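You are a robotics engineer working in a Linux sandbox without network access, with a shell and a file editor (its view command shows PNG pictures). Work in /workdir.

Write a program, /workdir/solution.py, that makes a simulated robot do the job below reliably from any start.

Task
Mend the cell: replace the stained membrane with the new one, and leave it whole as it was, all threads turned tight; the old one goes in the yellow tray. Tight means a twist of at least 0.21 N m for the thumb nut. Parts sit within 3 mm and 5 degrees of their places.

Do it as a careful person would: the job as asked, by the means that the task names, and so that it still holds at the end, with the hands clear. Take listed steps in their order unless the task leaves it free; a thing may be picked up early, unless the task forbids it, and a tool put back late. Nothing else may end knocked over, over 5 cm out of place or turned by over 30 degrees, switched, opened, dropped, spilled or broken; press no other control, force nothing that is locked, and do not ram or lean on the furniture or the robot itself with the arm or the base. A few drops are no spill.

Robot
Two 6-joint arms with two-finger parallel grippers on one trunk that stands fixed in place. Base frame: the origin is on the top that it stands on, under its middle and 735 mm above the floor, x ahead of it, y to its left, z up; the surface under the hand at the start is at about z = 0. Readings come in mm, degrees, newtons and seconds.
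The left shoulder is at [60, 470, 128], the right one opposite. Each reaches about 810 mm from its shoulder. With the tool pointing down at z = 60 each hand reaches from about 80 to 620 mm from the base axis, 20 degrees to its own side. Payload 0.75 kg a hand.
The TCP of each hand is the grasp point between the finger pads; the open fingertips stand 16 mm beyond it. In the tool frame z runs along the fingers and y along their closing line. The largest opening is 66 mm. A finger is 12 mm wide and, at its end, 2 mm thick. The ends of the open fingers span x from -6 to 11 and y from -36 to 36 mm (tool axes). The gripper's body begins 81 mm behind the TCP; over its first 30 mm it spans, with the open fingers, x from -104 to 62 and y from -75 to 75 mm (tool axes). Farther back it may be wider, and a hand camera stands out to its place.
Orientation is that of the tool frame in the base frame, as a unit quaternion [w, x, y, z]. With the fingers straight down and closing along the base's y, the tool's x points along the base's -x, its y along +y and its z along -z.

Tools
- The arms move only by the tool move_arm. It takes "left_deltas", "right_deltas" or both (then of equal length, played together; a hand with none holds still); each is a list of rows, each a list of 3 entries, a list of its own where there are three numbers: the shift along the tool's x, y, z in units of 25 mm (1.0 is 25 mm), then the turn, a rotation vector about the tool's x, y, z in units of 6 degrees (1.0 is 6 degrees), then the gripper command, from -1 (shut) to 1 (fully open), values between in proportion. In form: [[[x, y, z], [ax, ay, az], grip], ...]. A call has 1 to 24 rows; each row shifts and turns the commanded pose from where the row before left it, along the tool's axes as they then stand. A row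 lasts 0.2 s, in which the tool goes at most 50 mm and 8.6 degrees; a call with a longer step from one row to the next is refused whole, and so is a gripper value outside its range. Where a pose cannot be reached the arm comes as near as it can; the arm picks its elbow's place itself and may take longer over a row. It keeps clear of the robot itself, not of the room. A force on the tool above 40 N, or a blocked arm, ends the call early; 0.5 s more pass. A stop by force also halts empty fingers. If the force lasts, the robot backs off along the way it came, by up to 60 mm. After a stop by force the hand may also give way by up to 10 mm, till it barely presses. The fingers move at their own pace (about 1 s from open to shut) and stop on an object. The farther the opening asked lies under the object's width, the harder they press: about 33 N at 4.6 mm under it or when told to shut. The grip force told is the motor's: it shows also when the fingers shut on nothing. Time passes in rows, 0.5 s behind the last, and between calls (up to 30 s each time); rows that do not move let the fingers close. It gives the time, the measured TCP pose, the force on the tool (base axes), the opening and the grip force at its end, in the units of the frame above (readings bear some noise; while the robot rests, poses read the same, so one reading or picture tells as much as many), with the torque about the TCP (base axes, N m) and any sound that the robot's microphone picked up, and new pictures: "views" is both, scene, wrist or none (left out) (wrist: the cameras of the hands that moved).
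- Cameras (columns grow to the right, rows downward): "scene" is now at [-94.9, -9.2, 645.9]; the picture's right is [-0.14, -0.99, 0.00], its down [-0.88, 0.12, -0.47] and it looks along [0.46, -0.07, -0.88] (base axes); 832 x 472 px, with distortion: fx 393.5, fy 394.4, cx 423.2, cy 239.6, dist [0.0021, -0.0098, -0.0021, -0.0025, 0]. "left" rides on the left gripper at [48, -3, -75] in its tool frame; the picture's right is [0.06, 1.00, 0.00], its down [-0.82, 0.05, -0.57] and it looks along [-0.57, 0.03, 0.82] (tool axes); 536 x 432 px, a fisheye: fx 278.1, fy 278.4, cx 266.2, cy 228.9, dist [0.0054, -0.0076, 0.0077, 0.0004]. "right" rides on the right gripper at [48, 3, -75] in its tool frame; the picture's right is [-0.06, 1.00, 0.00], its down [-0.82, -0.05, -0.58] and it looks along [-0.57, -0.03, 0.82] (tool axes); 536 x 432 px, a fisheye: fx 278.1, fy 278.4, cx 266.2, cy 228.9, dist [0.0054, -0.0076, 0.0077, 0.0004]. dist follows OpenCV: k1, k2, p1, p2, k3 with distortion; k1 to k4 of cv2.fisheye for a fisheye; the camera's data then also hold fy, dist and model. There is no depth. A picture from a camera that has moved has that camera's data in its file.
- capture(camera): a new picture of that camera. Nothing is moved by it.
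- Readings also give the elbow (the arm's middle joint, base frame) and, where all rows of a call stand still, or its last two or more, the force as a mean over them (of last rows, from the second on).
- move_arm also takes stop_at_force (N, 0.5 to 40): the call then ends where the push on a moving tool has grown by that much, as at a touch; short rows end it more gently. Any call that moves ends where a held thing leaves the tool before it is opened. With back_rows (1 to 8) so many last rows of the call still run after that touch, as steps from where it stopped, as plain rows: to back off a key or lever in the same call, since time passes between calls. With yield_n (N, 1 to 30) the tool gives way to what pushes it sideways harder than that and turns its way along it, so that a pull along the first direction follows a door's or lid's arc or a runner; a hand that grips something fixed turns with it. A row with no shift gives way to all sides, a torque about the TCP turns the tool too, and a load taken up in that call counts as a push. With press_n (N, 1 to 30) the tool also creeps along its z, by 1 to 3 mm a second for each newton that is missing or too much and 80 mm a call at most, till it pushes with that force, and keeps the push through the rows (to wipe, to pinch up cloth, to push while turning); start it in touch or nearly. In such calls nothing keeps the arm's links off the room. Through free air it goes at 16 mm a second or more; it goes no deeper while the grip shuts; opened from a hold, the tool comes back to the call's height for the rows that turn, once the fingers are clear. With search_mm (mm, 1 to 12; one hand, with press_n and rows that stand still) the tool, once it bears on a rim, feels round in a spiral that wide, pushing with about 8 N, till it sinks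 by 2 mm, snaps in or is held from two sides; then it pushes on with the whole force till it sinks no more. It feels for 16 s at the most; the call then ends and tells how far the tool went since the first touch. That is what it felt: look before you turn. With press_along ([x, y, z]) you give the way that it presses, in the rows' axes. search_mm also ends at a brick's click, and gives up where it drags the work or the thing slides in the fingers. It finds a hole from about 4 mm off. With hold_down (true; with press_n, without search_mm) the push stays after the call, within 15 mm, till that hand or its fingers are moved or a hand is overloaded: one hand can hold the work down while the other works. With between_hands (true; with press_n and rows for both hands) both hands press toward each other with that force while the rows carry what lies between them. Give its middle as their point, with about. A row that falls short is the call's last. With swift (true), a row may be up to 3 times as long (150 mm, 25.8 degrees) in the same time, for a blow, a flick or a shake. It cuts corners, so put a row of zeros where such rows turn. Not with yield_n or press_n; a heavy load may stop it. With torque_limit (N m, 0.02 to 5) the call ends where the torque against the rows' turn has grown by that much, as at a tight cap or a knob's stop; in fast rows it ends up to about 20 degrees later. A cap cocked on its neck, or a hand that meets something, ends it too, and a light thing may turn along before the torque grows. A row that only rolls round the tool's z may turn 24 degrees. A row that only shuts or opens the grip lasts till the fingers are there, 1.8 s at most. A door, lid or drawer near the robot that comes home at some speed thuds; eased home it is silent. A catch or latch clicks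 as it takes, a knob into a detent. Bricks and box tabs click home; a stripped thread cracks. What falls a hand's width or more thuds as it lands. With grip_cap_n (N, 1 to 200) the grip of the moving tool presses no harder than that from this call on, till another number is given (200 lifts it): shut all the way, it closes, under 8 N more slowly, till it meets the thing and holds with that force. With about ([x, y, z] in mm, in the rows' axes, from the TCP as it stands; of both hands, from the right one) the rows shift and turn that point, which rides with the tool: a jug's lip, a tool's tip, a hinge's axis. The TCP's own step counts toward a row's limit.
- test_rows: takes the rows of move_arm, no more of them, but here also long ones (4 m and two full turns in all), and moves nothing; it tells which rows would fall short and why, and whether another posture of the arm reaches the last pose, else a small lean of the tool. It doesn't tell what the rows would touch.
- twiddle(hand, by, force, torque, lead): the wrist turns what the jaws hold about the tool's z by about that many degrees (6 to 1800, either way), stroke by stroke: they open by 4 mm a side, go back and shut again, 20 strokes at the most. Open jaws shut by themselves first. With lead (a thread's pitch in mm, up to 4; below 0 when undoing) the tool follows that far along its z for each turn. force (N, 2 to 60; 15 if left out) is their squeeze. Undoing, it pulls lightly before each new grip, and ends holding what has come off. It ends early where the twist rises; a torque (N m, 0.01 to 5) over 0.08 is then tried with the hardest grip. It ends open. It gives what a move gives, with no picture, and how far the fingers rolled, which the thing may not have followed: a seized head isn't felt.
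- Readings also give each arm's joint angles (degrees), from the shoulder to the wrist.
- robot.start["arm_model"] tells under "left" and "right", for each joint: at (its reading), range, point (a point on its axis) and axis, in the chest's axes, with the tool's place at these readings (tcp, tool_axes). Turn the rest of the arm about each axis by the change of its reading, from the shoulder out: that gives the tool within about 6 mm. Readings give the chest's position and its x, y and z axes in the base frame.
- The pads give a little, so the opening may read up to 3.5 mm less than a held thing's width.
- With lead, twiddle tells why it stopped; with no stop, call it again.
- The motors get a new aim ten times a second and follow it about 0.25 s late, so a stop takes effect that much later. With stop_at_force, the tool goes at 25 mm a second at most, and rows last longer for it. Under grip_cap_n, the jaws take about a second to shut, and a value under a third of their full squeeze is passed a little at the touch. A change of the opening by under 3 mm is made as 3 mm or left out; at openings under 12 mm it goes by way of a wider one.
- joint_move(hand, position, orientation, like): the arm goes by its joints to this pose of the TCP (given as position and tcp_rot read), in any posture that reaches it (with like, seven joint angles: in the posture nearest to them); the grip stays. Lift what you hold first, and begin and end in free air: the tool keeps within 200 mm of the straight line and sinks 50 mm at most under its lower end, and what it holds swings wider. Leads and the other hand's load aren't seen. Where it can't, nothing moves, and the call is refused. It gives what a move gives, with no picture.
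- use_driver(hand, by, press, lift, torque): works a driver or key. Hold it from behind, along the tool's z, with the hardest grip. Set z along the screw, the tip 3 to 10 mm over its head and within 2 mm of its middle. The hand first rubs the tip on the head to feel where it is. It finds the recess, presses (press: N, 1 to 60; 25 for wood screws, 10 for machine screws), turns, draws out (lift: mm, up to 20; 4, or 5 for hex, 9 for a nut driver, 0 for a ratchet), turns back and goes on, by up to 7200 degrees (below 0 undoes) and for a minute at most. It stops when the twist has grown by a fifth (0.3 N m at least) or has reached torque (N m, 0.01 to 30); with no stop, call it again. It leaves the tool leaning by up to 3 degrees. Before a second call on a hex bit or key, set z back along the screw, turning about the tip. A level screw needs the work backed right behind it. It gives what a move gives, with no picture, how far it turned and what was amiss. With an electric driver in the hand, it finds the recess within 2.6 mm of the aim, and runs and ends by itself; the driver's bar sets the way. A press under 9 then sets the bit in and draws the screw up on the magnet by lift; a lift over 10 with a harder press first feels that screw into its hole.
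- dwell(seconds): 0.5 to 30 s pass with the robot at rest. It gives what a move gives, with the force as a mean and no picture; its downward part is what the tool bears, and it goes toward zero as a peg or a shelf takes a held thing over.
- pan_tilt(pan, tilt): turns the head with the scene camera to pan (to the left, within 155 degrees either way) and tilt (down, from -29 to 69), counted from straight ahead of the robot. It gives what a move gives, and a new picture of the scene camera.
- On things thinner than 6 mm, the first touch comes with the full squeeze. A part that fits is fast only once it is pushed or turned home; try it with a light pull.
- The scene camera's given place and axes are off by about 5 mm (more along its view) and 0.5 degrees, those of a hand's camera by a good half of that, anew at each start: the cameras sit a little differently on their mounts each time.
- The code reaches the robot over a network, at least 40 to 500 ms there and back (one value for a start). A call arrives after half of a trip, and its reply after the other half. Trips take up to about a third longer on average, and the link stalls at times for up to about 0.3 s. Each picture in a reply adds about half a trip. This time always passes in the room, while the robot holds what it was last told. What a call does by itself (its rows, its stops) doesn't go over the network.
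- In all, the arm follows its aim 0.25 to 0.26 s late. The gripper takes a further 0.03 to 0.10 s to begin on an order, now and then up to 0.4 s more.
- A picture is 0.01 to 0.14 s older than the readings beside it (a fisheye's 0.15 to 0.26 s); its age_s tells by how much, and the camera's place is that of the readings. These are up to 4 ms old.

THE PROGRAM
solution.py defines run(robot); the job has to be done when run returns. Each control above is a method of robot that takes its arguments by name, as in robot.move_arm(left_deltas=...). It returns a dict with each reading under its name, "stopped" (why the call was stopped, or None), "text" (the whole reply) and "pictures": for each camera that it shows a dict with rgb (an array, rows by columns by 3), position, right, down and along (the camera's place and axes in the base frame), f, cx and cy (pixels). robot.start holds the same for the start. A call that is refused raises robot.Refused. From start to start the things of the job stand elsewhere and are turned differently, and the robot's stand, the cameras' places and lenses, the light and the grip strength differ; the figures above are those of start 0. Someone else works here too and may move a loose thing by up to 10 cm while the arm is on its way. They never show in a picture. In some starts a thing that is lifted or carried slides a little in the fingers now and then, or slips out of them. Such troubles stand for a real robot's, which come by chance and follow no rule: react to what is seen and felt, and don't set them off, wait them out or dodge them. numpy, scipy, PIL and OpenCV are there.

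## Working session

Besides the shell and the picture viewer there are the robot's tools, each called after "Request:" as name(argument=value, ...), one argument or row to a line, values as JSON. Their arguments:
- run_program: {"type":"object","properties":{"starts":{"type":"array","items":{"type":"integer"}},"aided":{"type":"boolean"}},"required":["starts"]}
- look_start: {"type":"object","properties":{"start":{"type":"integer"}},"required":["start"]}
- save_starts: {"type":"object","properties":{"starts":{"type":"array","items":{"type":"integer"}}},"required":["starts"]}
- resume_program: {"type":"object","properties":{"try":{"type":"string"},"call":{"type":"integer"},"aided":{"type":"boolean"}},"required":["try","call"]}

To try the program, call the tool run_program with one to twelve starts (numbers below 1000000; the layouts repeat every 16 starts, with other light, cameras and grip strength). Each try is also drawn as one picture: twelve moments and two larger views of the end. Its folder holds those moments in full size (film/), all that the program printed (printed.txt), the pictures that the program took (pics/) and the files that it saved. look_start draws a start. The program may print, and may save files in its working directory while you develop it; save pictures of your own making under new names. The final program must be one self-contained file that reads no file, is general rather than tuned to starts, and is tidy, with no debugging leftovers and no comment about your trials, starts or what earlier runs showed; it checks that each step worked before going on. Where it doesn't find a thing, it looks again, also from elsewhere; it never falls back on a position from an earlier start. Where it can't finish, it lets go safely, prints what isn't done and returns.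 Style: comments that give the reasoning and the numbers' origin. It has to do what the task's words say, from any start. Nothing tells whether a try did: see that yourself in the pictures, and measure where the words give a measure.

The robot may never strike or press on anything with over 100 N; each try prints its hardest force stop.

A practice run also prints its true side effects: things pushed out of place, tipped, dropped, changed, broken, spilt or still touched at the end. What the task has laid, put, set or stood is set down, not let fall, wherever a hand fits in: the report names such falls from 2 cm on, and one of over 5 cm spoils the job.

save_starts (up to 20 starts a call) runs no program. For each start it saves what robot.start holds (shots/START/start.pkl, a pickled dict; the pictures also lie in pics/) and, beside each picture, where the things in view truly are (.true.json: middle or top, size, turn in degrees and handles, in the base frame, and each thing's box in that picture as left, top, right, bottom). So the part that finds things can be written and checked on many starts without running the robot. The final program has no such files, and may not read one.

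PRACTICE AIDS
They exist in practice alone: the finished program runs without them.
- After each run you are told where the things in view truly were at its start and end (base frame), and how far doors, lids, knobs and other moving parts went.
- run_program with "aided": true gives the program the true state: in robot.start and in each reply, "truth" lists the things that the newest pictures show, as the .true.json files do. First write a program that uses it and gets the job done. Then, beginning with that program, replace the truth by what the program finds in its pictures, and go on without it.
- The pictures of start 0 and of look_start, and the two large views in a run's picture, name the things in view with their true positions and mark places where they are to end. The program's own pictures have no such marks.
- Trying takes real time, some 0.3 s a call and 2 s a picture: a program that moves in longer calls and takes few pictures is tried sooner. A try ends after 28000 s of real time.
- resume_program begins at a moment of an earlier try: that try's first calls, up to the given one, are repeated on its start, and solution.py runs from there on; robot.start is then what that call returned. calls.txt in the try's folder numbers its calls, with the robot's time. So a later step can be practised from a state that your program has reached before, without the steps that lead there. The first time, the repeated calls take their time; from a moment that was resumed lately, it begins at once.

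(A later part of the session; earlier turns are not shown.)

```bash
cd /workdir; cat src/00_head.py src/10_geom.py src/40_arm.py
```

```text
"""Mends the cell: replaces its stained membrane with the new one.

Two thumb nuts clamp a stack of plates on two studs. The nuts come off, the four plates above the
membrane are piled up beside the cell, the stained membrane goes in the tray, and everything goes
back in reverse with the new one; last, both nuts are tightened by the wrist's torque.

Things are found by fitting their edges to the pictures. The readings are off by more than the
1 mm of play between a plate's hole and its stud, so each look at the cell also calibrates the arm.
Each step checks itself; after trouble, what has gone astray is looked for and the step begun again.
"""
from collections import namedtuple
from contextlib import suppress
from functools import partial

import cv2
import numpy as np
from scipy.spatial.transform import Rotation


# ---------------------------------------------------------------- geometry

def pose(R=None, p=(0, 0, 0)):
    T = np.eye(4)
    T[:3, 3] = p
    if R is not None:
        T[:3, :3] = R
    return T


def shift(x=0.0, y=0.0, z=0.0):
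    return pose(None, (x, y, z))


def inv(T):
    return pose(T[:3, :3].T, -T[:3, :3].T @ T[:3, 3])


def app(T, P):
    return np.asarray(P, float) @ T[:3, :3].T + T[:3, 3]


def rot(v):
    return Rotation.from_rotvec(v).as_matrix()


def rotvec(R):
    return Rotation.from_matrix(R[:3, :3]).as_rotvec()


def turn(axis, degrees):
    return pose(rot(np.eye(3)['xyz'.index(axis)] * np.radians(degrees)))


def flat(x, y, z, yaw):
    """A level pose."""
    return shift(x, y, z) @ turn('z', yaw)


def yaw_of(T):
    return np.degrees(np.arctan2(T[1, 0], T[0, 0]))


def levelled(T, z):
    return flat(T[0, 3], T[1, 3], z, yaw_of(T))


def turned_like(T, other):
    return T @ turn('z', yaw_of(other) - yaw_of(T))


def heading(T, point):
    """The level pose T, turned to have its x towards the point."""
    x, y = point - T[:2, 3]
    return flat(*T[:3, 3], np.degrees(np.arctan2(y, x)))


def tilt_of(T):
    return np.degrees(np.arccos(np.clip(T[2, 2], -1, 1)))


def nudge(T, x):
    """T after a small shift x[:3] and turn x[3:] in its own axes."""
    return T @ pose(rot(x[3:]), x[:3])


def gap(A, B):
    """The nudge that takes A to B."""
    D = inv(A) @ B
    return np.r_[D[:3, 3], rotvec(D)]


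def spread(xy, z, tilt, yaw):
    """Standard deviations of a pose, from mm and degrees."""
    return np.r_[xy, xy, z, np.radians([tilt, tilt, yaw])]


def orthonormal(R):
    u, _, vt = np.linalg.svd(np.asarray(R, float))
    return u @ vt


DOWN = turn('x', 180)  # takes a level frame to a tool that points down


# ---------------------------------------------------------------- arms

JOINTS = [0, 1, 3, 4, 5, 6]  # the third of the seven listed joints is a dummy
TIP = 15.5                   # the fingertips' ends beyond the TCP
TIP_X = 3.0                  # their middle along the tool's x (they span -1 to 7)
ROLL = 165                   # the wrist rolls 175 degrees either way
REACH = 560                  # from the shoulder, with the tool upright and the elbow still well bent
FRICTION = np.radians([0.4, 0.9, -0.9, 0.4, 0.4, 0.5])  # each joint sticks within this of its aim


def finger_points(opening, side):
    """Tool-frame ends of a fingertip's three outline edges (end, back, belly), as its camera sees them."""
    P = np.array([[7.14, -0.18, 15.4], [-1.11, -0.24, 15.27], [8.76, 1.96, 14.75],
                  [11.54, 7.37, 1.43], [-14.79, 3.54, -22.44]])
    P[:, 1] = side * (P[:, 1] + opening / 2)
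    return P


def finger_shape(opening):
    shape = Shape()
    for side in (-1, 1):
        a, b, c, d, e = finger_points(opening, side)
        shape.line(0.85 * a + 0.15 * b, 0.15 * a + 0.85 * b, 0.9)
        shape.line(0.85 * c + 0.15 * d, d, 1.5)
        shape.line(0.95 * b + 0.05 * e, e, 4.5)
    return shape


class Trouble(Exception):
    """A step did not work."""


class Chain:
    """An arm's kinematics, from the arm_model of the start."""

    def __init__(self, model, chest):
        self.q0 = np.radians(model['at'])[JOINTS]
        self.axes = np.array(model['axis'], float)[JOINTS]
        self.axes /= np.linalg.norm(self.axes, axis=1)[:, None]
        self.points = app(chest, model['point'])[JOINTS]
        self.axes = self.axes @ chest[:3, :3].T
        self.T0 = chest @ pose(orthonormal(np.array(model['tool_axes']).T), model['tcp'])

    def forward(self, q):
        """The tool's pose, its Jacobian and the joints' places."""
        M, axes, points = np.eye(4), [], []
        for R, axis, point in zip(rot(self.axes * (q - self.q0)[:, None]), self.axes, self.points):
            axes.append(M[:3, :3] @ axis)
            points.append(app(M, point))
            M = M @ pose(R, point - R @ point)
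        T, axes, points = M @ self.T0, np.array(axes), np.array(points)
        return T, np.vstack([np.cross(axes, T[:3, 3] - points).T, axes.T]), points

    def inverse(self, T, q):
        for _ in range(40):
            F, J, _ = self.forward(q)
            error = np.r_[T[:3, 3] - F[:3, 3], rotvec(T[:3, :3] @ F[:3, :3].T)]
            step = np.linalg.lstsq(J, error, rcond=1e-6)[0]
            q = q + step * min(1, 0.4 / (np.abs(step).max() + 1e-12))
            if np.abs(step).max() < 1e-5:
                break
        return q


class Calibration:
    """A Kalman filter over what the readings leave out, and over the cell's place.

    For each arm: 6 joint zeros, the sag of shoulder and elbow, a shift of the whole arm and a
    turn of the camera on its mount. Then the cell's x, y and yaw.
    """
    PER_ARM = 14

    def __init__(self):
        arm = np.r_[np.radians([1.5, 2.5, 2.5, 3, 3, 2, 1, 1.5]), 3, 3, 3, np.radians([0.25] * 3)]
        self.x = np.zeros(2 * self.PER_ARM + 3)
        self.cov = np.diag(np.r_[arm, arm, 8, 8, 1.5] ** 2)

    def cell(self, x=None):
        cx, cy, yaw = (self.x if x is None else x)[-3:]
        return flat(cx, cy, 0, yaw)

    def jacobian(self, predict):
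        C = predict(self.x)
        return C, np.stack([gap(C, predict(self.x + e * 1e-5)) * 1e5 for e in np.eye(len(self.x))], 1)

    def update(self, J, prior, change, posterior):
        """Takes in that a pose with this Jacobian and prior covariance was found to differ by change."""
        gain = self.cov @ J.T @ np.linalg.inv(prior)
        self.x = self.x + gain @ change
        self.cov = self.cov - gain @ (prior - posterior) @ gain.T


class Arm:
    """One arm, moved in true base coordinates."""
    MOST_TRIM = spread(6, 14, 2, 2)

    def __init__(self, robot, side, calibration):
        self.robot, self.side, self.cal = robot, side, calibration
        self.sign = 1 if side == 'left' else -1
        self.own = slice(0, Calibration.PER_ARM) if side == 'left' else slice(Calibration.PER_ARM, -3)
        start = robot.start
        self.chain = Chain(start['arm_model'][side], pose(np.array(start['chest axes']).T, start['chest position']))
        self.shoulder = self.chain.points[1]
        self.read(start)
        self.command = self.reading
        self.grip = 1.0
        self.mounted = False
        self.held, self.hold = None, None  # the thing in the fingers, and its pose in the tool's frame
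        self.trim = np.array([0, 0, 3.0, 0, 0, 0])  # added to each aim, against the sag
        self.mount = inv(self.reading) @ View(start['pictures'][side]).T
        # The readings' error about the TCP is some millimetres only, which ties the joint zeros together.
        _, J = self.cal.jacobian(self.where)
        prior = J[:3] @ self.cal.cov @ J[:3].T
        self.cal.update(J[:3], prior, np.zeros(3), np.linalg.inv(np.linalg.inv(prior) + np.eye(3) / 6 ** 2))

    def read(self, reply):
        w, x, y, z = reply[self.side + '_tcp_rot']
        self.reading = pose(Rotation.from_quat([x, y, z, w]).as_matrix(), reply[self.side + '_position'])
        self.q = self.chain.inverse(self.reading, np.radians(reply[self.side + '_joint angles'])[JOINTS])
        self.opening = reply[self.side + '_opening']
        self.moment = np.array(reply[self.side + '_moment'])

    # ---- between readings and the true pose

    def true_pose(self, q, x):
        x = x[self.own]
        reach = np.linalg.norm((self.chain.forward(q)[2] - self.shoulder)[:, :2], axis=1)
        sag = np.array([0, x[6] * reach[4] / 500, x[7] * (reach[4] - reach[2]) / 300, 0, 0, 0])
        return shift(*x[8:11]) @ self.chain.forward(q + x[:6] + sag)[0]

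    def where(self, x=None):
        return self.true_pose(self.q, self.cal.x if x is None else x)

    def camera(self, x=None):
        """The camera's pose in the tool's frame; the turn is about the fingertips, which are seen."""
        x = (self.cal.x if x is None else x)[self.own]
        return shift(z=TIP) @ pose(rot(x[11:14])) @ shift(z=-TIP) @ self.mount

    def aim(self, T):
        """The command that brings the tool to the true pose T."""
        T = pose(rot(self.trim[3:]) @ T[:3, :3], T[:3, 3] + self.trim[:3])
        goal = self.chain.inverse(T, self.q)
        q = goal
        for _ in range(3):
            q = q + goal - self.chain.inverse(self.true_pose(q, self.cal.x), goal)
        return self.chain.forward(q)[0]

    def distance(self, T):
        return np.linalg.norm(T[:2, 3] - self.shoulder[:2])

    def facing(self, T):
        """T, or T turned half round: whichever has its x, the camera's side, towards this arm."""
        way = (self.shoulder[:2] - T[:2, 3]) / self.distance(T) + [0, self.sign]
        return T if T[:2, 0] @ way >= 0 else T @ turn('z', 180)

    def links(self):
        """Corners of boxes round the upper arm, the forearm and the hand with its load."""
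        joints = self.chain.forward(self.q)[2]
        cube = block(90, 90, -45, 45)
        hand = app(self.where(), np.vstack([block(210, 160, -200, -60), block(150, 80, 0, 30)]))
        return [np.vstack([joints[a] + cube, joints[b] + cube]) for a, b in ((1, 2), (2, 4))] + [hand]

    def held_pose(self):
        return self.where() @ self.hold

    def placing(self, T):
        """The tool's pose that has the held thing at T."""
        return T @ inv(self.hold)

    # ---- motion

    def play(self, poses, **options):
        """Commands these poses, one a row. Returns why it stopped, or None."""
        for first in range(0, len(poses), 24):
            rows = []
            for T in poses[first:first + 24]:
                step = gap(self.command, T)
                rows.append([list(step[:3] / 25), list(np.degrees(step[3:]) / 6), self.grip])
                self.command = T
            reply = self.robot.move_arm(**{self.side + '_deltas': rows}, **options)
            self.read(reply)
            if reply['stopped']:
                self.command = self.reading
                if 'torque' not in reply['stopped']:
                    raise Trouble(reply['stopped'])
                return reply['stopped']
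            if 'out of reach' in reply['text']:  # the command then stays where the arm has got to
                self.command = self.reading @ self.sag()
                raise Trouble('the %s hand does not reach that pose' % self.side)

    @staticmethod
    def between(A, B, step):
        d = gap(A, B)
        n = int(np.ceil(max(1e-6, np.linalg.norm(d[:3]) / step, np.degrees(np.linalg.norm(d[3:])) / 7)))
        return [nudge(A, d * (k + 1) / n) for k in range(n)]

    def past_friction(self, goal, before):
        """The command that makes each joint that comes from before stop at the goal, not short of it."""
        q = self.chain.inverse(goal, self.q)
        way = q - self.chain.inverse(before, self.q)
        return self.chain.forward(q + 0.85 * np.abs(FRICTION) * np.clip(way / np.radians(0.6), -1, 1))[0]

    def go(self, *stations, step=30, rest=0):
        """Straight through these true poses."""
        poses, before = [self.command], self.reading
        for T in stations:
            goal = self.aim(T)
            poses += self.between(poses[-1], self.past_friction(goal, before @ self.sag()), step)
            before = goal @ inv(self.sag())
        self.play(poses[1:] + poses[-1:] * rest)

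    def sag(self):
        """From the pose as read to the command that would hold it there, in the tool's frame."""
        return inv(self.reading) @ pose(rot(self.trim[3:]) @ self.reading[:3, :3], self.reading[:3, 3] + self.trim[:3])

    def roll_at(self):
        """The last joint's angle about the tool's z."""
        return np.degrees(self.q[5]) * np.sign(self.chain.axes[5] @ self.chain.T0[:3, 2])

    def winds_up(self, T):
        """Whether the short way round to T is in doubt, or would cross the wrist's stop."""
        q = self.q
        for P in self.between(self.where(), T, 50):
            q = self.chain.inverse(P, q)
        return max(abs(q[5]), np.linalg.norm(gap(self.where(), T)[3:])) > np.radians(ROLL)

    def roll(self, degrees, step=23, rise=0.0, rest=0, **options):
        """Rolls the wrist; above 0 is clockwise from above."""
        n = max(1, int(np.ceil(abs(degrees) / step)))
        poses = [shift(z=rise * k / n) @ self.command @ turn('z', degrees * k / n) for k in range(1, n + 1)]
        return self.play(poses + poses[-1:] * rest, **options)

    def roll_to(self, angle, **options):
        return self.roll(angle - self.roll_at(), **options)

    def rise(self, mm):
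        """Moves the command straight up. Returns how far the tool has followed."""
        z = self.where()[2, 3]
        self.play(self.between(self.command, shift(z=mm) @ self.command, 10))
        return self.where()[2, 3] - z

    def wiggle(self, centre, size):
        """A dying swing of the aim, which leaves each joint in the middle of its friction."""
        q = self.chain.inverse(centre, self.q)
        swings = np.linspace(size, 0.7, 9) * (-1.0) ** np.arange(9)
        return [self.chain.forward(q + a * FRICTION)[0] for a in np.r_[swings, -0.35, 0]]

    def error(self, T):
        """The shift and turn, in base axes, from where the tool is to T."""
        now = self.where()
        return np.r_[T[:3, 3] - now[:3, 3], rotvec(T[:3, :3] @ now[:3, :3].T)]

    def held_up(self, T):
        """Whether the tool has stayed above its aim for T by more than friction accounts for."""
        return self.error(T)[2] + self.trim[2] < -10

    def settle(self, T, across=1.0, along=1.5, tries=6):
        """Goes to T and corrects until the readings agree, sideways and in height. Tells whether they do."""
        trim = self.trim
        for k in range(tries):
            self.shake_to(T)
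            error = self.error(T)
            # A turn counts by what it comes to at a plate's holes.
            if np.hypot(*error[:2]) + STUD_U * abs(error[5]) < across and abs(error[2]) < along:
                return True
            if self.held_up(T):
                break
            self.correct(error * (0.9 if k == 0 else 0.55))
        if np.abs(error[:3]).max() > 4:  # it is held up, which says nothing about the sag
            self.trim = trim
        return False

    def correct(self, error):
        self.trim = np.clip(self.trim + error, -self.MOST_TRIM, self.MOST_TRIM)

    def shake_to(self, T, size=1.4):
        """Goes to T once, as near as what the tool touches lets it."""
        goal = self.aim(T)
        self.play(self.between(self.command, goal, 10) + self.wiggle(goal, size))

    def set_jaws(self, opening):
        """For the moves to come."""
        self.grip = float(np.clip(opening / 33 - 1, -1, 1))

    def jaws(self, opening):
        self.set_jaws(opening)
        self.play([self.command] * 2)

    def grips(self, thing):
        return -3.5 < self.opening - thing.width < 0.6  # the pads give by up to 3.5 mm

    # ---- sight

    def eye(self):
        return self.where() @ self.camera()

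    def picture(self):
        view = View(self.robot.capture(camera=self.side)['pictures'][self.side])
        rows, cols = np.indices((view.h, view.w))
        view.blind = np.hypot(cols - view.c[0], rows - view.c[1]) > 285  # the fisheye's rim
        for side in (-1, 1):
            a, b, c, d, e = finger_points(self.opening, side)
            outline = [a, c, c + 2 * (d - c), [14, side * 120, -20], [-20, side * 120, -70], b + 2.2 * (e - b), b]
            view.blind |= view.cover(app(inv(self.camera()), outline))
        return view

    def find_mount(self):
        """Places the camera by the fingertips in its picture."""
        view = View(self.robot.capture(camera=self.side)['pictures'][self.side])
        found = fit(view, finger_shape(self.opening), inv(self.mount), np.diag(spread(3, 3, 0.25, 0.25) ** 2))
        if found.quality > 0.7:
            self.mount = inv(found.C)
        return found.quality > 0.7

    def look(self, view, shape, T, doubt, near=None, least=0.4):
        """The true pose of a thing believed at T, or None. T may be a function of the filter's state."""
        place = T if callable(T) else lambda x: T
        C0, J = self.cal.jacobian(lambda x: inv(self.where(x) @ self.camera(x)) @ place(x))
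        # What the filter's model leaves over is about 0.3 mm and 0.1 degrees.
        prior = J @ self.cal.cov @ J.T + np.diag(doubt ** 2 + spread(0.3, 0.3, 0.1, 0.1) ** 2)
        start = C0 if np.diag(prior)[:3].max() < 0.7 ** 2 else None
        if near is not None:
            start = search(view, shape, inv(self.eye()) @ near, np.diag(spread(1.5, 3, 2, 1) ** 2))
        found = fit(view, shape, C0, prior, start)
        change = gap(C0, found.C)
        if found.quality < least or found.count < 10 or change @ np.linalg.solve(prior, change) > 40:
            return None
        self.cal.update(J, prior, change, found.cov)
        return self.eye() @ found.C
```

```bash
cd /workdir; sed -n 1,420p src/50_job.py
```

```text
# ---------------------------------------------------------------- the job

CLEAR = 114         # fingertips and what they hold travel at this height, over the nuts (102)
PITCH = 1.25        # of the studs' M8 thread
TIGHT = 0.21        # N m, as the task asks
TWIST = 0.32        # aimed at, as the reading is rough; the fingers slip on the knurl from about 0.4
TRAY_FLOOR = 4
REST_TOP = 18
SCENE_DOUBT = spread(2, 1, 0.5, 2)  # of a pose from the sweep


class Job:
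    def __init__(self, robot):
        self.robot, self.cal = robot, Calibration()
        self.troubles = Trouble, robot.Refused, ValueError, cv2.error  # the last two: a picture with nothing to fit
        self.arms = [Arm(robot, side, self.cal) for side in ('left', 'right')]
        self.old = plate('stained membrane', 48, 6, (0.93, 0.83, 0.63), (88, 40))
        self.new = plate('new membrane', 48, 6, (1.05, 1.05, 1.05))
        self.covers = [plate('seal frame', 50, 6, (1.0, 0.39, 0.31), (76, 32)),
                       plate('feed spacer', 52, 7, (0.27, 0.48, 0.94), (76, 32)),
                       plate('cover block', 54, 16, (0.95, 0.92, 0.8)),
                       plate('clamp plate', 56, 8, (0.85, 0.86, 0.87))]
        self.nuts = [nut('first thumb nut', STUD_U), nut('second thumb nut', -STUD_U)]
        self.tray = tray()
        self.stack = [self.old] + self.covers   # the plates on the cell, from the bottom up
        self.screwed = list(self.nuts)          # the nuts on their studs
        self.rest = None                        # where the new membrane's rest is
        self.table = Table()
        self.places = {}                        # spots kept free: name -> (thing, pose)
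        self.scene_fix = np.eye(4)
        self.dark = None                        # the pixels that are dark in the first picture of the scene
        self.at_work, self.knows_cell = None, []
        self.astray = None                      # the thing that is not where it was last seen

    def steps(self):
        """Each can be begun again after trouble."""
        steps = [('find the cell, the tray and the new membrane', self.survey)]
        steps += [('take off the ' + n.name, partial(self.nut_off, n)) for n in self.nuts]
        pile = self.covers[::-1]
        steps += [('take off the ' + p.name, partial(self.plate_off, p, on)) for p, on in zip(pile, [None] + pile)]
        steps += [('lay the stained membrane in the tray', self.scrap)]
        steps += [('put on the ' + p.name, partial(self.plate_on, p)) for p in [self.new] + self.covers]
        steps += [('screw on the ' + n.name, partial(self.nut_on, n)) for n in self.nuts]
        steps += [('tighten the ' + n.name, partial(self.tighten, n)) for n in self.nuts]
        steps += [('see that the stained membrane is still in the tray', self.scrap)]
        return steps + [('take the hands away', self.clear)]

    # ---- getting about

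    def nearest(self, T):
        return min(self.arms, key=lambda arm: arm.distance(T))

    def arm_for(self, source, goal):
        """The arm to take up a thing that is to go to the goal: the one nearer to that, if it reaches."""
        arm = self.nearest(goal)
        return arm if arm.distance(source) < REACH else self.nearest(source)

    def above(self, arm, T):
        """The tool pose T, raised so far that the hand clears everything on the table."""
        under = TIP if arm.held is None else max(TIP, app(arm.hold, arm.held.corners())[:, 2].max())
        return shift(z=max(0, CLEAR + under - T[2, 3])) @ T

    def travel(self, arm, T, rest=3):
        """To the tool pose T, over everything on the table."""
        if self.at_work not in (None, arm):
            self.park(self.at_work)
        self.at_work = arm
        if arm.winds_up(T):
            arm.go(self.above(arm, arm.where()))
            arm.roll_to(0)
        stations = [T]
        if np.linalg.norm(T[:2, 3] - arm.where()[:2, 3]) > 25:
            a, b = self.above(arm, arm.where()), self.above(arm, T)
            way = b[:2, 3] - a[:2, 3]
            closest = a[:2, 3] + np.clip(-a[:2, 3] @ way / (way @ way), 0, 1) * way
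            stations = [a, b, T]
            if np.linalg.norm(closest) < 110:  # round the camera's mast
                stations.insert(1, pose(b[:3, :3], (130, closest[1], b[2, 3])))
        arm.go(*stations, rest=rest)
        if rest and arm.held_up(shift(z=3) @ T):
            raise Trouble('the %s hand is held up on its way down' % arm.side)

    def park(self, arm):
        """To its own side, where it hides nothing from the scene camera."""
        self.at_work = arm
        self.travel(arm, flat(200, arm.sign * 330, 270, arm.sign * 110) @ DOWN, rest=0)
        self.at_work = None

    def clear(self):
        if self.at_work:
            self.park(self.at_work)

    # ---- looking

    def scene(self):
        return View(self.robot.capture(camera='scene')['pictures']['scene'])

    def seek(self, thing, heights, least):
        """Looks for a thing all over the table, ahead and, unless it is plain to see, to both sides."""
        finds = []
        for pan in [0] if thing.round else [0, 25, -25]:
            view = View(self.robot.pan_tilt(pan=pan, tilt=69)['pictures']['scene'])
            if thing.round:  # a nut is so small that only a new dark spot can be trusted
                view.blind = self.dark
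            found = spot(view, self.scene_fix @ view.T, thing, heights, (200, 0), 420, SCENE_DOUBT)
            finds.append(self.best(thing, found))
            if finds[-1][0] > 1.5 * least:
                break
        if pan:
            self.robot.pan_tilt(pan=0, tilt=69)
        score, T, z = max(finds, key=lambda f: f[0])
        if score < least:
            raise Trouble('the %s is not to be seen' % thing.name)
        thing.T = levelled(turned_like(T, thing.T) if thing.round else T, z)

    def best(self, thing, found):
        """The first of these finds that is not another thing of much the same colour."""
        alike = [t for t in self.lying() + self.screwed
                 if t is not thing and t.T is not None and thing.likeness(t.colour) > 0.1]
        near = [25, 25, 20] if thing.round else [15, 15, 8]  # plates may lie on one another
        for score, T, z in found:
            top = app(T, [0, 0, thing.height])
            if not any((np.abs(app(t.T, [0, 0, t.height]) - top) < near).all() for t in alike):
                return score, T, z
        return 0, None, 0

    def survey(self):
        for arm in self.arms:
            self.park(arm)
        self.scene_fix, cell = np.eye(4), whole_cell(self.stack)
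        self.seek(cell, [0], 0.25)
        self.find_tray()
        self.seek(self.new, [REST_TOP], 0.2)
        self.rest = levelled(self.new.T, 0)
        view = self.scene()
        self.dark = cv2.dilate(np.uint8(self.nuts[0].likeness(view.img, view) > 0.3), np.ones((7, 7))) > 0
        if not self.knows_cell:
            self.cal.x[-3:] = cell.T[0, 3], cell.T[1, 3], yaw_of(cell.T)
        links = self.links()
        for arm in self.arms:
            if any(arm is self.nearest(self.stud(n)) for n in self.nuts):
                self.learn_cell(arm)
        # The scene camera is off by up to 15 mm, but much alike for all things.
        self.scene_fix = shift(*(self.cal.cell() - cell.T)[:3, 3])
        self.tray.T, self.new.T, self.rest = (self.scene_fix @ T for T in (self.tray.T, self.new.T, self.rest))
        for n in self.nuts:
            n.T = self.stud(n) @ shift(z=self.height())
        self.table.update(view, self.scene_fix @ view.T, self.low_things() + self.high_things(), links)
        self.plan_places()

    def stud(self, nut):
        return self.cal.cell() @ shift(nut.u)

    def height(self):
        return SEAT + sum(p.height for p in self.stack)

    def look_at_cell(self, arm, view, doubt=np.zeros(6)):
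        return arm.look(view, cell_shape(self.stack, [n.u for n in self.screwed]), self.cal.cell, doubt)

    def learn_cell(self, arm):
        """Looks at the cell from several sides, which tells its place and this arm's errors."""
        arm.set_jaws(66)
        views = (40, 0, 185, 0), (70, 0, 135, 0), (40, 40, 135, 30), (40, -30, 150, -30), (15, 0, 135, 0)
        good = 0
        for u, v, z, yaw in 2 * views:
            self.travel(arm, arm.facing(self.cal.cell()) @ flat(u, arm.sign * v, z, arm.sign * yaw) @ DOWN)
            arm.mounted = arm.mounted or arm.find_mount()
            good += self.look_at_cell(arm, arm.picture()) is not None
            if good >= 5 and arm.mounted:
                self.knows_cell.append(arm)
                return
        raise Trouble('the %s hand does not make out the cell' % arm.side)

    def lying(self):
        away = self.stack + self.screwed + [arm.held for arm in self.arms] + [self.astray]
        return [t for t in [self.tray, self.old, self.new] + self.covers + self.nuts if t not in away]

    def low_things(self, but=None):
        """The corners of what the gripper's body passes over; it stays 98 mm above the table."""
        cell = self.cal.cell()
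        fixed = [(self.rest, 110, 70, REST_TOP), (cell, 160, 69, 29), (cell, 206, 24, 6), (cell, LENGTH, 56, 85),
                 (np.eye(4), 100, 100, 20)]  # the last is the foot of the camera's mast
        loose = [app(t.T, t.corners()) for t in self.lying() if t is not but]
        return loose + [app(T, block(a, b, 0, top)) for T, a, b, top in fixed]

    def high_things(self):
        """The studs with their nuts, and the mast."""
        return [app(self.cal.cell(), block(LENGTH, 2 * NUT_R, 0, 102)), block(60, 60, 0, 102)]

    def links(self):
        return [P for arm in self.arms for P in arm.links()]

    def spot_and_cost(self, thing, arms, near, **options):
        kept = [app(T, P) for other, T in self.places.values() if other is not thing for P in Table.needs(other, 14)]
        return self.table.room(thing, arms, near, self.low_things(thing), self.high_things(), kept, **options)

    def free_spot(self, thing, arms, near, **options):
        return self.spot_and_cost(thing, arms, near, **options)[0]

    def plan_places(self):
        """Keeps spots free: one that both arms reach, one for the pile and one for each nut."""
        cell, self.places = self.cal.cell(), {}
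        wanted = [('between', self.new, self.arms, cell)]
        if all(self.arm_for(a, b).distance(b) < REACH for a, b in ((cell, self.tray.T), (self.new.T, cell))):
            wanted = []
        wanted += [('pile', self.covers[-1], [self.nearest(cell)], cell)]
        wanted += [(n.name, n, [self.nearest(self.stud(n))], self.stud(n)) for n in self.nuts]
        for name, thing, arms, near in wanted:
            T = self.free_spot(thing, arms, near)
            if T is not None:
                self.places[name] = thing, T

    def room(self, name, thing, arms):
        """The spot kept under this name if it is still free, else the nearest that is."""
        view = self.scene()
        self.table.update(view, self.scene_fix @ view.T, self.low_things() + self.high_things(), self.links())
        T = self.free_spot(thing, arms, self.places.pop(name, (thing, self.cal.cell()))[1])
        if T is None:
            raise Trouble('there is no room for the ' + thing.name)
        self.places[name] = thing, T
        return T

    def tops(self, thing, T, margin=0):
        """The heights of what the thing could lie on at T, or within the margin of it."""
        cell = self.cal.cell()
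        tops = [(self.tray.T, TRAY_FLOOR), (self.rest, REST_TOP), (cell, self.height()), (cell, STUD_TOP)]
        tops += [(t.T, t.T[2, 3] + t.height) for t in self.lying() if t not in (thing, self.tray) and t.flat]
        heights = {z for S, z in tops if (np.abs((inv(S) @ T)[:2, 3]) - margin < [85, 45]).all()}
        return heights if TRAY_FLOOR in heights and not margin else heights | {0}

    def lay(self, thing, T):
        """Takes in that a thing is at T; flat on the table or on a known thing, if it is that near."""
        z = min(self.tops(thing, T), key=lambda z: abs(z - T[2, 3]))
        thing.flat = abs(z - T[2, 3]) < 5 and tilt_of(T) < 4
        thing.T = levelled(T, z) if thing.flat else T

    def find(self, arm, thing, view):
        """Finds a thing that should lie flat about under the hand camera, or on the table near by."""
        found = spot(view, arm.eye(), thing, {thing.T[2, 3], 0}, thing.T[:2, 3], 130, spread(3, 3, 2, 3))
        score, T, z = self.best(thing, found)
        if score < 0.25:
            return False
        if thing.round:  # it stays turned as suits the hand
            T = turned_like(T, thing.T)
        T = arm.look(view, thing.shape, levelled(T, z), spread(10, 0.3, 0.3, 5), near=T)
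        if T is not None:
            thing.T = levelled(T, z)
        return T is not None

    def look_again(self, arm, thing, view):
        """Whether the thing still lies where it did; takes its place more exactly."""
        T = arm.look(view, thing.shape, thing.T, spread(2.5, 0.3, 0.3, 2) if thing.flat else spread(3, 3, 4, 3))
        if T is None or thing.match(view, inv(arm.eye()) @ T) < 0.3:
            return False
        if thing.flat:
            thing.T = levelled(T, thing.T[2, 3])
        else:
            self.lay(thing, T)
        return True

    def seen_at(self, arm, thing, T, doubt):
        """The thing's pose if it is to be seen at about T, else None."""
        view = self.picture(arm)
        seen = arm.look(view, thing.shape, T, doubt)
        return seen if seen is not None and thing.match(view, inv(arm.eye()) @ seen) > 0.3 else None

    def picture(self, arm):
        return self.measure(arm) if arm.held else arm.picture()

    def measure(self, arm):
        """Takes the pose of the held thing in the fingers. Returns the picture with the thing masked out."""
        view, thing = arm.picture(), arm.held
        for scale in (1, 4):
            # The jaws fix it across them, so it can only shift along x and z and turn about y.
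            doubt = np.r_[1.5 * scale, 0.7, 1.2 * scale, np.radians([1, 1.5 * scale, 0.7])]
            found = fit(view, thing.shape, inv(arm.camera()) @ arm.hold, np.diag(doubt ** 2))
            if found.quality > 0.4 and thing.match(view, found.C) > 0.3:
                arm.hold = arm.camera() @ found.C
                view.blind |= thing.hides(view, found.C)
                return view
        raise Trouble('the %s is not to be seen in the fingers' % thing.name)

    # ---- taking and putting

    def grip_pose(self, arm, thing, T):
        if thing.round:
            return arm.facing(T) @ shift(z=NUT_HEAD + TIP) @ DOWN
        # The tips stay above whatever the plate lies on, also on the low side of one that leans.
        least = 2.5 if thing in self.covers else 1.5  # in the pile, each lies on one that is 2 mm wider
        return arm.facing(T) @ shift(GRIP_U, 0, max(least, thing.height - 10, 7 * abs(T[2, 1])) + TIP) @ DOWN

    def shut_on(self, arm, thing, higher=0):
        """Grips the thing from just above it."""
        G = shift(z=higher) @ self.grip_pose(arm, thing, thing.T)
        arm.go(G @ shift(z=-3), step=8)
        arm.settle(G, across=2.0, along=0.7, tries=7)
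        if np.abs(arm.error(G)[:3]).max() > (2.5 if thing.flat else 5):
            raise Trouble('the fingers do not get down beside the ' + thing.name)
        arm.jaws(0)
        if arm.opening > thing.squeezed + 0.35 and higher < 2:  # they have caught the plate below as well
            arm.jaws(min(thing.width + 14, 66))
            return self.shut_on(arm, thing, higher + 1)
        if not arm.grips(thing):
            raise Trouble('the fingers have missed the ' + thing.name)
        arm.held, arm.hold = thing, inv(G) @ arm.facing(thing.T)
        arm.hold[[0, 2], 3] = (inv(arm.where()) @ thing.T)[[0, 2], 3]

    def hover(self, arm, thing):
        """Finds the thing with the hand's camera, from above where it was."""
        G = shift(z=70) @ self.grip_pose(arm, thing, thing.T)
        if arm.held:  # from the side, or the load would hide it
            G = min((G @ shift(-25, v) for v in (-90, 90)), key=lambda T: abs(T[0, 3] - 230))
        else:
            arm.set_jaws(min(thing.width + 14, 66))
        self.travel(arm, self.above(arm, G))
        arm.mounted = arm.mounted or arm.find_mount()
        find = self.find if thing.flat else self.look_again
        if not find(arm, thing, self.picture(arm)):
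            self.astray = thing
            raise Trouble('the %s is not where it was' % thing.name)

    def cramped(self, arm, thing):
        """Whether a thing that has come to lie elsewhere than it was put leaves no room for the hand."""
        if thing.T[2, 3] != 0 or any(np.hypot(*gap(T, thing.T)[:2]) < 8 for _, T in self.places.values()):
            return False
        T = self.free_spot(thing, [arm], thing.T, fussy=False)
        if T is not None and thing.round and not thing.tip % 180:  # it can be taken from any side
            thing.T = turned_like(thing.T, T)
        return T is not None and np.abs(gap(T, thing.T) * [1, 1, 1, 0, 0, 30]).max() > 3

    def drag(self, arm, thing):
        """Draws the thing to a free spot with the fingertips pressed on its top, on either side of its hole."""
        T = self.free_spot(thing, [arm], thing.T, dragged=True)
        top = 2 * NUT_R - 3 if thing.tip % 180 else thing.height
        if thing.round and not thing.tip % 180:  # the fingers then spread along what is in the way
            thing.T = heading(thing.T, T[:2, 3])
            T = turned_like(T, thing.T)
        arm.set_jaws(14 if thing.round else 24)
        G = arm.facing(thing.T) @ shift(0 if thing.round else STUD_U, 0, top + TIP) @ DOWN
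        self.travel(arm, shift(z=15) @ G)
        arm.settle(shift(z=6) @ G, across=2, along=2, tries=3)
        if arm.error(G)[2] < -11:
            raise Trouble('the fingers do not get down onto the ' + thing.name)
        G = shift(z=-6) @ G  # which presses with about 6 N
        arm.go(G, T @ inv(thing.T) @ G, step=4, rest=3)
        arm.go(shift(z=30) @ arm.where(), step=8)
        thing.T = T

    def take_from_table(self, arm, thing):
        self.hover(arm, thing)
        if self.cramped(arm, thing):
            # The other arm takes over if it has a much freer way.
            arm = min((a for a in self.arms if a is arm or a in self.knows_cell and a.distance(thing.T) < REACH),
                      key=lambda a: self.spot_and_cost(thing, [a], thing.T, dragged=True)[1] + 150 * (a is not arm))
            if arm is not self.at_work:
                self.hover(arm, thing)
            self.drag(arm, thing)
            self.hover(arm, thing)
        for above in (50, 20):
            self.travel(arm, self.grip_pose(arm, thing, thing.T) @ shift(z=-above))
            if not self.look_again(arm, thing, arm.picture()):
                raise Trouble('the %s has been moved' % thing.name)
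        self.shut_on(arm, thing)
        arm.go(shift(z=35) @ arm.where(), step=10, rest=2)

    def take_from_cell(self, arm, thing):
        arm.set_jaws(thing.width + 14)
        for u, z in ((60, 135), (GRIP_U + 10, 125)):
            self.travel(arm, arm.facing(self.cal.cell()) @ shift(u, 0, z) @ DOWN)
            seen = self.look_at_cell(arm, arm.picture())
        if seen is None:
            raise Trouble('the cell does not look as it should')
        thing.T, thing.flat = self.cal.cell() @ shift(z=self.height() - thing.height), True
        self.shut_on(arm, thing)
        thing.squeezed = arm.opening
        self.stack.remove(thing)
        arm.go(shift(z=CLEAR - thing.T[2, 3]) @ self.grip_pose(arm, thing, thing.T), step=6, rest=2)

    def fetch(self, thing, goal=None):
        """Returns an arm that holds the thing and reaches the goal."""
        arm = next((arm for arm in self.arms if arm.held is thing), None)
        if arm is None:
            if thing in self.screwed:
                take, source = self.unscrew, self.stud(thing)
            elif thing in self.stack:
                take, source = self.take_from_cell, self.cal.cell()
            else:
                take, source = self.take_from_table, thing.T
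            arm = self.arm_for(source, source if goal is None else goal)
            if arm not in self.knows_cell and arm.distance(self.cal.cell()) < REACH:
                self.learn_cell(arm)
            take(arm, thing)
            arm = self.at_work
            self.measure(arm)
        if goal is not None and arm is not self.nearest(goal) and (thing.round or arm.distance(goal) >= REACH):
            self.put(arm, self.room('between', thing, self.arms))
            return self.fetch(thing, goal)
        return arm

    def lower(self, arm, T):
        """Lowers the held thing until it rests at about T. A hard push would make it slide."""
        for beyond in (1, 3.5, 6):
            arm.shake_to(arm.placing(shift(z=-beyond) @ T))
            if arm.held_pose()[2, 3] < T[2, 3] + 0.7 + 0.65 * beyond:  # the height may be read 3 mm off
                return
        raise Trouble('the %s does not come to rest at its place' % arm.held.name)

    def release(self, arm, T):
        thing = arm.held
        thing.T, thing.flat = levelled(arm.held_pose(), T[2, 3]), True
        # The arm's push is taken back first, or the fingers would sink as they open.
        arm.play(arm.between(arm.command, arm.aim(arm.where()), 10))
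        arm.jaws(thing.width + 10)
        arm.held = None

    def put(self, arm, T):
        """Sets the held thing down at T."""
        thing, T = arm.held, arm.facing(T)
        self.travel(arm, arm.placing(shift(z=35) @ T))
        self.measure(arm)
```

```bash
cd /workdir; sed -n 421,820p src/50_job.py
```

```text
        arm.go(arm.placing(shift(z=9) @ T), step=8)
        arm.settle(arm.placing(shift(z=6) @ T), across=2, along=2, tries=3)
        self.lower(arm, T)
        self.release(arm, T)
        arm.go(shift(z=40) @ arm.where(), step=10, rest=3)
        if not self.look_again(arm, thing, arm.picture()):
            raise Trouble('the %s does not lie as it was put' % thing.name)

    # ---- the plates

    def plate_off(self, thing, below):
        """The plates are piled up, so that they come to hand in the order in which they go back."""
        arm = self.fetch(thing)
        if below and arm.distance(below.T) < REACH + 20:
            self.hover(arm, below)
            self.put(arm, below.T @ shift(z=below.height))
        else:
            self.put(arm, self.room('pile', thing, [arm]))

    def find_tray(self):
        self.clear()
        self.seek(self.tray, [0], 0.22)

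    def in_tray(self):
        place = app(inv(self.tray.T), self.old.T[:3, 3]) if self.old in self.lying() else np.inf
        return self.old.flat and (np.abs(place) < [70, 45, 14]).all()

    def scrap(self):
        if self.in_tray():
            self.find_tray()
            self.hover(self.nearest(self.old.T), self.old)
        if self.in_tray():
            return
        arm = self.fetch(self.old, self.tray.T)
        self.travel(arm, arm.placing(arm.facing(self.tray.T) @ shift(z=CLEAR)))
        # The scene camera sees in under the hand whether the tray is still there.
        view = self.scene()
        score, T, _ = spot(view, self.scene_fix @ view.T, self.tray, [0], self.tray.T[:2, 3], 130, SCENE_DOUBT)[0]
        if score < 0.2 or np.hypot(*gap(self.tray.T, T)[:2]) > 10 or abs(T[:3, 0] @ self.tray.T[:3, 1]) > 0.15:
            self.find_tray()
        # From just above the rim, the hand's camera sees that on both sides of the load.
        self.travel(arm, arm.placing(arm.facing(self.tray.T) @ shift(z=self.tray.height + 14)))
        T = self.seen_at(arm, self.tray, self.tray.T, spread(10, 2, 1, 4))
        if T is not None:
            self.tray.T = levelled(T, 0)
        self.put(arm, self.tray.T @ shift(z=TRAY_FLOOR))

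    def plate_on(self, thing):
        if thing in self.stack:
            return
        arm = self.fetch(thing, self.cal.cell())
        self.slide_home(arm, self.onto_studs(arm))

    def sight_studs(self, arm):
        """Measures the held thing and, past it or through its hole, the cell. Returns the cell's pose."""
        # The load bends the arm a little further than the filter knows.
        seen = self.look_at_cell(arm, self.measure(arm), spread(0.6, 0.3, 0, 0))
        return self.cal.cell() if seen is None else levelled(seen, 0)

    def shake_down(self, arm, place, z, tries):
        """Shakes the held thing down its studs to the height z, never pushing far beyond where it is.

        Where it sticks, it is tried ever farther aside. Returns the place at which it sank, or None.
        """
        stuck = 0
        while arm.held_pose()[2, 3] > z + 2:
            if stuck == tries:
                return None
            before = arm.held_pose()[2, 3]
            # Steps of the golden angle fill a disc evenly, here about 1.5 mm apart.
            aside = place @ shift(*app(turn('z', 137.5 * stuck), [0.85 * np.sqrt(max(0, stuck - 1)), 0, 0]))
            T = arm.placing(aside @ shift(z=max(z - 3, before - 7)))
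            arm.shake_to(T, 1.4 + 0.4 * min(stuck, 3))
            arm.correct(arm.error(T) * [0.5, 0.5, 0, 0.5, 0.5, 0.5])
            place, stuck = (aside, 0) if arm.held_pose()[2, 3] < before - 1.5 else (place, stuck + 1)
        return place

    def onto_studs(self, arm):
        cell = arm.facing(self.cal.cell())
        self.travel(arm, arm.placing(cell @ shift(z=CLEAR)))
        self.measure(arm)
        for tries in (4, 8, 14):
            arm.settle(arm.placing(cell @ shift(z=STUD_TOP + 7)), across=1.5, along=2, tries=3)
            cell = arm.facing(self.sight_studs(arm))
            arm.settle(arm.placing(cell @ shift(z=STUD_TOP + 4)), across=0.8, along=2, tries=4)
            place = self.shake_down(arm, cell, STUD_TOP - 7, tries)
            if place is not None:
                return place
            arm.go(arm.placing(cell @ shift(z=STUD_TOP + 9)), step=6, rest=2)
            self.measure(arm)
        raise Trouble('the %s does not go onto the studs' % arm.held.name)

    def slide_home(self, arm, cell):
        thing, T = arm.held, cell @ shift(z=self.height())
        # A plate that rubs on a stud catches on the ledge where the thread ends.
        if self.shake_down(arm, cell, LEDGE - 5, 8) is None:
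            raise Trouble('the %s sticks on the studs' % thing.name)
        if arm.held_pose()[2, 3] > T[2, 3] + 6:
            arm.go(arm.placing(shift(z=4) @ T), step=4)
        self.lower(arm, T)
        self.release(arm, T)
        arm.go(cell @ shift(GRIP_U, 0, CLEAR + TIP) @ DOWN, step=10, rest=3)
        if self.seen_at(arm, thing, T, spread(0.8, 0.4, 0.3, 0.6)) is None:
            self.astray = thing
            raise Trouble('the %s does not lie on the cell as it should' % thing.name)
        self.stack.append(thing)

    # ---- the nuts

    def onto_nut(self, arm, thing):
        """Brings the open fingers round the nut on its stud. Returns how high the nut's foot is."""
        arm.set_jaws(42)
        T = self.stud(thing) @ shift(z=self.height() + 3)
        self.travel(arm, shift(z=26) @ self.grip_pose(arm, thing, T))
        T = self.seen_at(arm, thing, T, spread(0.5, 3, 0, 0))
        if T is None:
            self.astray = thing
            raise Trouble('the %s is not to be seen on its stud' % thing.name)
        thing.T = levelled(T, max(T[2, 3], self.height()))
        G = self.grip_pose(arm, thing, shift(z=0.5) @ thing.T)
        arm.go(shift(z=4) @ G, step=8)
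        arm.settle(G, across=1.0, along=1.5)
        return thing.T[2, 3]

    def unscrew(self, arm, thing):
        self.onto_nut(arm, thing)
        home = arm.roll_at()
        for stroke in range(12):  # it takes some six turns
            arm.roll_to(ROLL)
            arm.jaws(0)
            if not arm.grips(thing):
                raise Trouble('the fingers have missed the ' + thing.name)
            low = arm.where()[2, 3]
            # Told to rise by 16 mm, the soft arm pulls with some 10 N; only a free nut lets it.
            arm.rise(16)
            arm.roll(-2 * ROLL)
            if arm.where()[2, 3] > low + 6:
                break
            arm.rise(-16 + PITCH * 2 * ROLL / 360)
            arm.jaws(40)
        else:
            raise Trouble('the %s does not come off' % thing.name)
        self.screwed.remove(thing)
        arm.held, arm.hold = thing, inv(shift(z=NUT_HEAD + TIP - 0.5) @ DOWN)
        arm.rise(12)
        arm.roll_to(home)

    def nut_off(self, thing):
        arm = self.fetch(thing)
        self.put(arm, self.room(thing.name, thing, [arm]))

    def grip_anew(self, arm, thing):
        """Takes the fingers back round the nut for the next clockwise stroke."""
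        arm.jaws(40)
        arm.roll_to(-ROLL)
        arm.jaws(0)
        if not arm.grips(thing):
            raise Trouble('the fingers have missed the ' + thing.name)

    def start_thread(self, arm):
        """Sets the held nut on its stud and gives it a turn. Tells whether the thread has taken."""
        thing = arm.held
        # From here the stud shows just beside the nut.
        self.travel(arm, arm.placing(arm.facing(self.stud(thing)) @ shift(-22, 0, CLEAR)))
        stud = arm.facing(self.sight_studs(arm) @ shift(thing.u))
        arm.go(arm.placing(stud @ shift(z=STUD_TOP + 10)))
        arm.settle(arm.placing(stud @ shift(z=STUD_TOP + 4)), across=0.7, along=2, tries=5)
        stud = self.shake_down(arm, stud, STUD_TOP - 4, 10)  # it sinks by 3 mm before the thread begins
        if stud is None:
            arm.rise(20)
            return False
        arm.shake_to(arm.placing(stud @ shift(z=STUD_TOP - 5)))
        arm.roll_to(ROLL, step=14, rise=-1, torque_limit=0.1)
        self.grip_anew(arm, thing)
        arm.roll(2 * ROLL, step=14, rise=-2 * PITCH, torque_limit=0.1)
        if arm.rise(20) > 5:
            return False
        arm.rise(-19)
        return True

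    def run_down(self, arm, thing, free=0):
        """Turns the nut until it meets the clamp plate; for so many strokes it is known to run free."""
        for stroke in range(9):
            self.grip_anew(arm, thing)
            # The stop comes a moment late, and fingers that slip on the knurl for long roll off it.
            step = 14 if stroke < free else 7
            if arm.roll(2 * ROLL, step=step, rise=-PITCH * 2 * ROLL / 360, torque_limit=0.06):
                arm.jaws(40)
                arm.go(self.above(arm, arm.where()), step=10)
                return
        raise Trouble('the %s does not come down' % thing.name)

    def nut_on(self, thing):
        if thing in self.screwed:
            arm = self.nearest(self.stud(thing))
            self.onto_nut(arm, thing)
            return self.run_down(arm, thing)
        arm = self.fetch(thing, self.stud(thing))
        if not any(self.start_thread(arm) for _ in range(3)):
            raise Trouble('the %s does not take on its stud' % thing.name)
        self.screwed.append(thing)
        arm.held, thing.T = None, self.stud(thing) @ shift(z=self.height())
        self.run_down(arm, thing, free=4)  # it takes some six turns in all

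    def tighten(self, thing):
        arm = self.nearest(self.stud(thing))
        if thing not in self.screwed:
            self.nut_on(thing)
        if self.onto_nut(arm, thing) > self.height() + 3:
            self.unscrew(arm, thing)
            raise Trouble('the %s stuck on its way down' % thing.name)
        # The wrist's own friction shows in the torque, so that is felt first, with the fingers open.
        arm.roll(-30)
        friction = []
        for _ in range(4):
            arm.roll(3, rest=2)
            friction.append(arm.moment[2])
        arm.jaws(0)
        twists = [0, 0]
        while len(twists) < 25 and min(twists[-2:]) < TWIST:  # it grows by 0.02 N m a degree
            arm.roll(2, rest=2)
            twists.append(arm.moment[2] - np.mean(friction))
        if np.mean(twists[-2:]) < 1.25 * TIGHT:
            self.run_down(arm, thing)
            raise Trouble('the %s took a twist of only %.2f N m' % (thing.name, max(twists)))
        arm.jaws(40)
        arm.go(self.above(arm, arm.where()), step=10)

    # ---- after trouble

    def raise_hand(self):
        """Brings the hand up. What has slipped out of it, or does not come along, is then astray."""
        arm = self.at_work
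        if arm is None:
            return
        if arm.held:
            arm.jaws(0)
            here, thing = arm.where(), arm.held
            thing.T = arm.held_pose()
            if arm.grips(thing):
                arm.go(self.above(arm, here), step=8, rest=2)
                if arm.error(self.above(arm, here))[2] < 10:
                    return
                arm.go(here, step=8)
            self.astray, arm.held = thing, None
        if arm.opening > 3:
            arm.jaws(min(66, arm.opening + 12))
        arm.go(self.above(arm, arm.where()), step=8, rest=2)

    def glance(self, arm, thing, T):
        """Whether the thing, fallen in any way, is to be seen with the hand at the level pose T."""
        self.travel(arm, T @ DOWN)
        arm.mounted = arm.mounted or arm.find_mount()
        view, centre = arm.picture(), thing.T[:2, 3]
        if not thing.round:
            score, T, _ = self.best(thing, spot(view, arm.eye(), thing, [0, 20, 40, 65, 90], centre, 130,
                                                spread(5, 9, 10, 5)))
            if score > 0.35:
                self.lay(thing, T)
            return score > 0.35
        found = [how_it_lies(view, arm.eye(), thing, T) for z in self.tops(thing, thing.T, 130)
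                 for T in sweep(view, arm.eye(), thing, z, centre, 130, 4) if z in self.tops(thing, T)]
        score, T, tip = self.best(thing, sorted(found, key=lambda f: -f[0]))
        if score > 13:  # a nut scores about 20, other dark things up to 10
            thing.T, thing.tip = T if tip % 180 else turned_like(T, thing.T), tip
        return score > 13

    def scan(self, thing):
        """Looks for a thing with a hand's camera, from several sides."""
        arm = self.nearest(thing.T)
        if arm.held:
            return False
        arm.set_jaws(66)
        near = arm.facing(levelled(thing.T, 0))
        for u, v in ((30, 0), (50, 60), (50, -60)):
            if self.glance(arm, thing, near @ shift(u, v, 150)):
                # How a nut lies is sure only where no finger hides a part of it.
                if not thing.round or self.glance(arm, thing, pose(near[:3, :3], thing.T[:3, 3]) @ shift(25, 0, 130)):
                    return True
        return False

    def locate(self, thing):
        if not self.scan(thing):
            self.clear()
            self.seek(thing, [0, 20, 40], 0.15)
            if not self.scan(thing) and not any(arm.held for arm in self.arms):
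                raise Trouble('the %s is not to be found' % thing.name)

    def turn_over(self, arm, thing, S):
        """Takes a fallen nut and sets it down at S, leaning along its x, which turns the nut towards upright.

        The gripper's body lets the hand lean by 45 degrees with its camera low, and by 35 the other way.
        A nut that is upside down falls back unless it gets both, so it is first brought to S as it is.
        """
        lean, turned = 0, 45
        if thing.tip == 180 and np.hypot(*gap(S, thing.T)[:2]) < 12:
            lean, turned, thing.T = 35, 80, turned_like(thing.T, S)
        elif thing.tip == 180:
            turned, thing.T = 0, arm.facing(thing.T) @ turn('z', 180)
        N = thing.T @ tipped(thing.tip)
        G = pose(thing.T[:3, :3], app(N, [0, 0, NUT_MIDDLE])) @ turn('y', lean) @ turn('z', 180)
        G = G @ shift(-TIP_X, 0, TIP - 2.5) @ DOWN
        arm.set_jaws(50)
        self.travel(arm, G @ shift(z=-45))
        seen = arm.look(arm.picture(), thing.shape, N, spread(3, 3, 3, 3))
        if seen is None:
            raise Trouble('the %s has rolled on' % thing.name)
        N, G = (shift(*(seen - N)[:2, 3]) @ T for T in (N, G))
        arm.go(G @ shift(z=-3), step=8)
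        arm.settle(G, across=2.0, along=1.2, tries=4)
        arm.jaws(0)
        if not arm.grips(thing):
            raise Trouble('the fingers have missed the ' + thing.name)
        grip = inv(N) @ arm.where()
        # If it does not get down there, it goes back.
        for T, tip in ((S @ turn('z', 180), thing.tip - turned), (thing.T, thing.tip)):
            thing.T, P = T, T @ tipped(tip) @ grip
            arm.go(self.above(arm, arm.where()), step=10)
            self.travel(arm, shift(z=20) @ P)
            arm.settle(shift(z=6) @ P, across=3, along=2, tries=3)
            arm.shake_to(shift(z=-2) @ P)
            if arm.error(P)[2] > -6:
                break
        arm.jaws(50)
        arm.go(P @ shift(z=-50), step=10)

    def set_upright(self, thing):
        arm = self.nearest(thing.T)
        for aside in (-65, 65):  # leaning straight towards the shoulder would stretch the wrist out
            near = heading(levelled(thing.T, 0), arm.shoulder[:2]) @ turn('z', aside * arm.sign)
            S = self.free_spot(thing, [arm], near, fussy=False, leaning=True)
            if S is not None:
                break
        else:
            raise Trouble('there is no room to turn the %s over' % thing.name)
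        for _ in range(7):  # from upside down it takes four rounds
            if np.hypot(*gap(S, thing.T)[:2]) > 25 and self.cramped(arm, thing):
                self.drag(arm, thing)
            else:
                self.turn_over(arm, thing, S)
            self.locate(thing)
            if not thing.tip:
                return
        raise Trouble('the %s does not come to lie upright' % thing.name)

    def trace(self, thing):
        """Finds a thing that has slipped or been moved, and takes in whether it is on the cell."""
        if thing in self.screwed:
            self.screwed.remove(thing)
        self.locate(thing)
        if thing.tip:
            self.set_upright(thing)
        x, y, z = app(inv(self.cal.cell()), thing.T[:3, 3])
        if thing.round and np.hypot(x - thing.u, y) < 4 and self.height() - 5 < z < STUD_TOP + 3:
            self.screwed.append(thing)
        elif not thing.round and np.hypot(x, y) < 4 and thing.flat and abs(z - self.height()) < 1:
            self.stack.append(thing)

    def recover(self):
        self.raise_hand()
        if self.astray:
            self.trace(self.astray)
            self.astray = None
            self.find_tray()  # whatever moved the one may have moved the other

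    def set_down(self):
        """Puts what the hand still holds on a free spot."""
        arm = self.at_work
        T = self.free_spot(arm.held, [arm], levelled(arm.held_pose(), 0)) if arm and arm.held else None
        if T is not None:
            self.travel(arm, arm.placing(shift(z=20) @ arm.facing(T)))
            arm.go(arm.placing(arm.facing(T)), step=4, rest=3)
            self.release(arm, T)

    def give_up(self):
        for action in (self.raise_hand, self.set_down, self.raise_hand, self.clear):
            with suppress(*self.troubles):
                action()


def run(robot):
    job = Job(robot)
    steps = job.steps()
    for k, (what, step) in enumerate(steps):
        for attempt in range(8):
            try:
                if attempt:
                    job.recover()
                step()
                break
            except job.troubles as trouble:
                print('Trouble while trying to %s: %s.' % (what, trouble))
        else:
            job.give_up()
            print('Not done: %s.' % '; '.join(what for what, _ in steps[k:]))
            return
    print('The cell is mended.')
```

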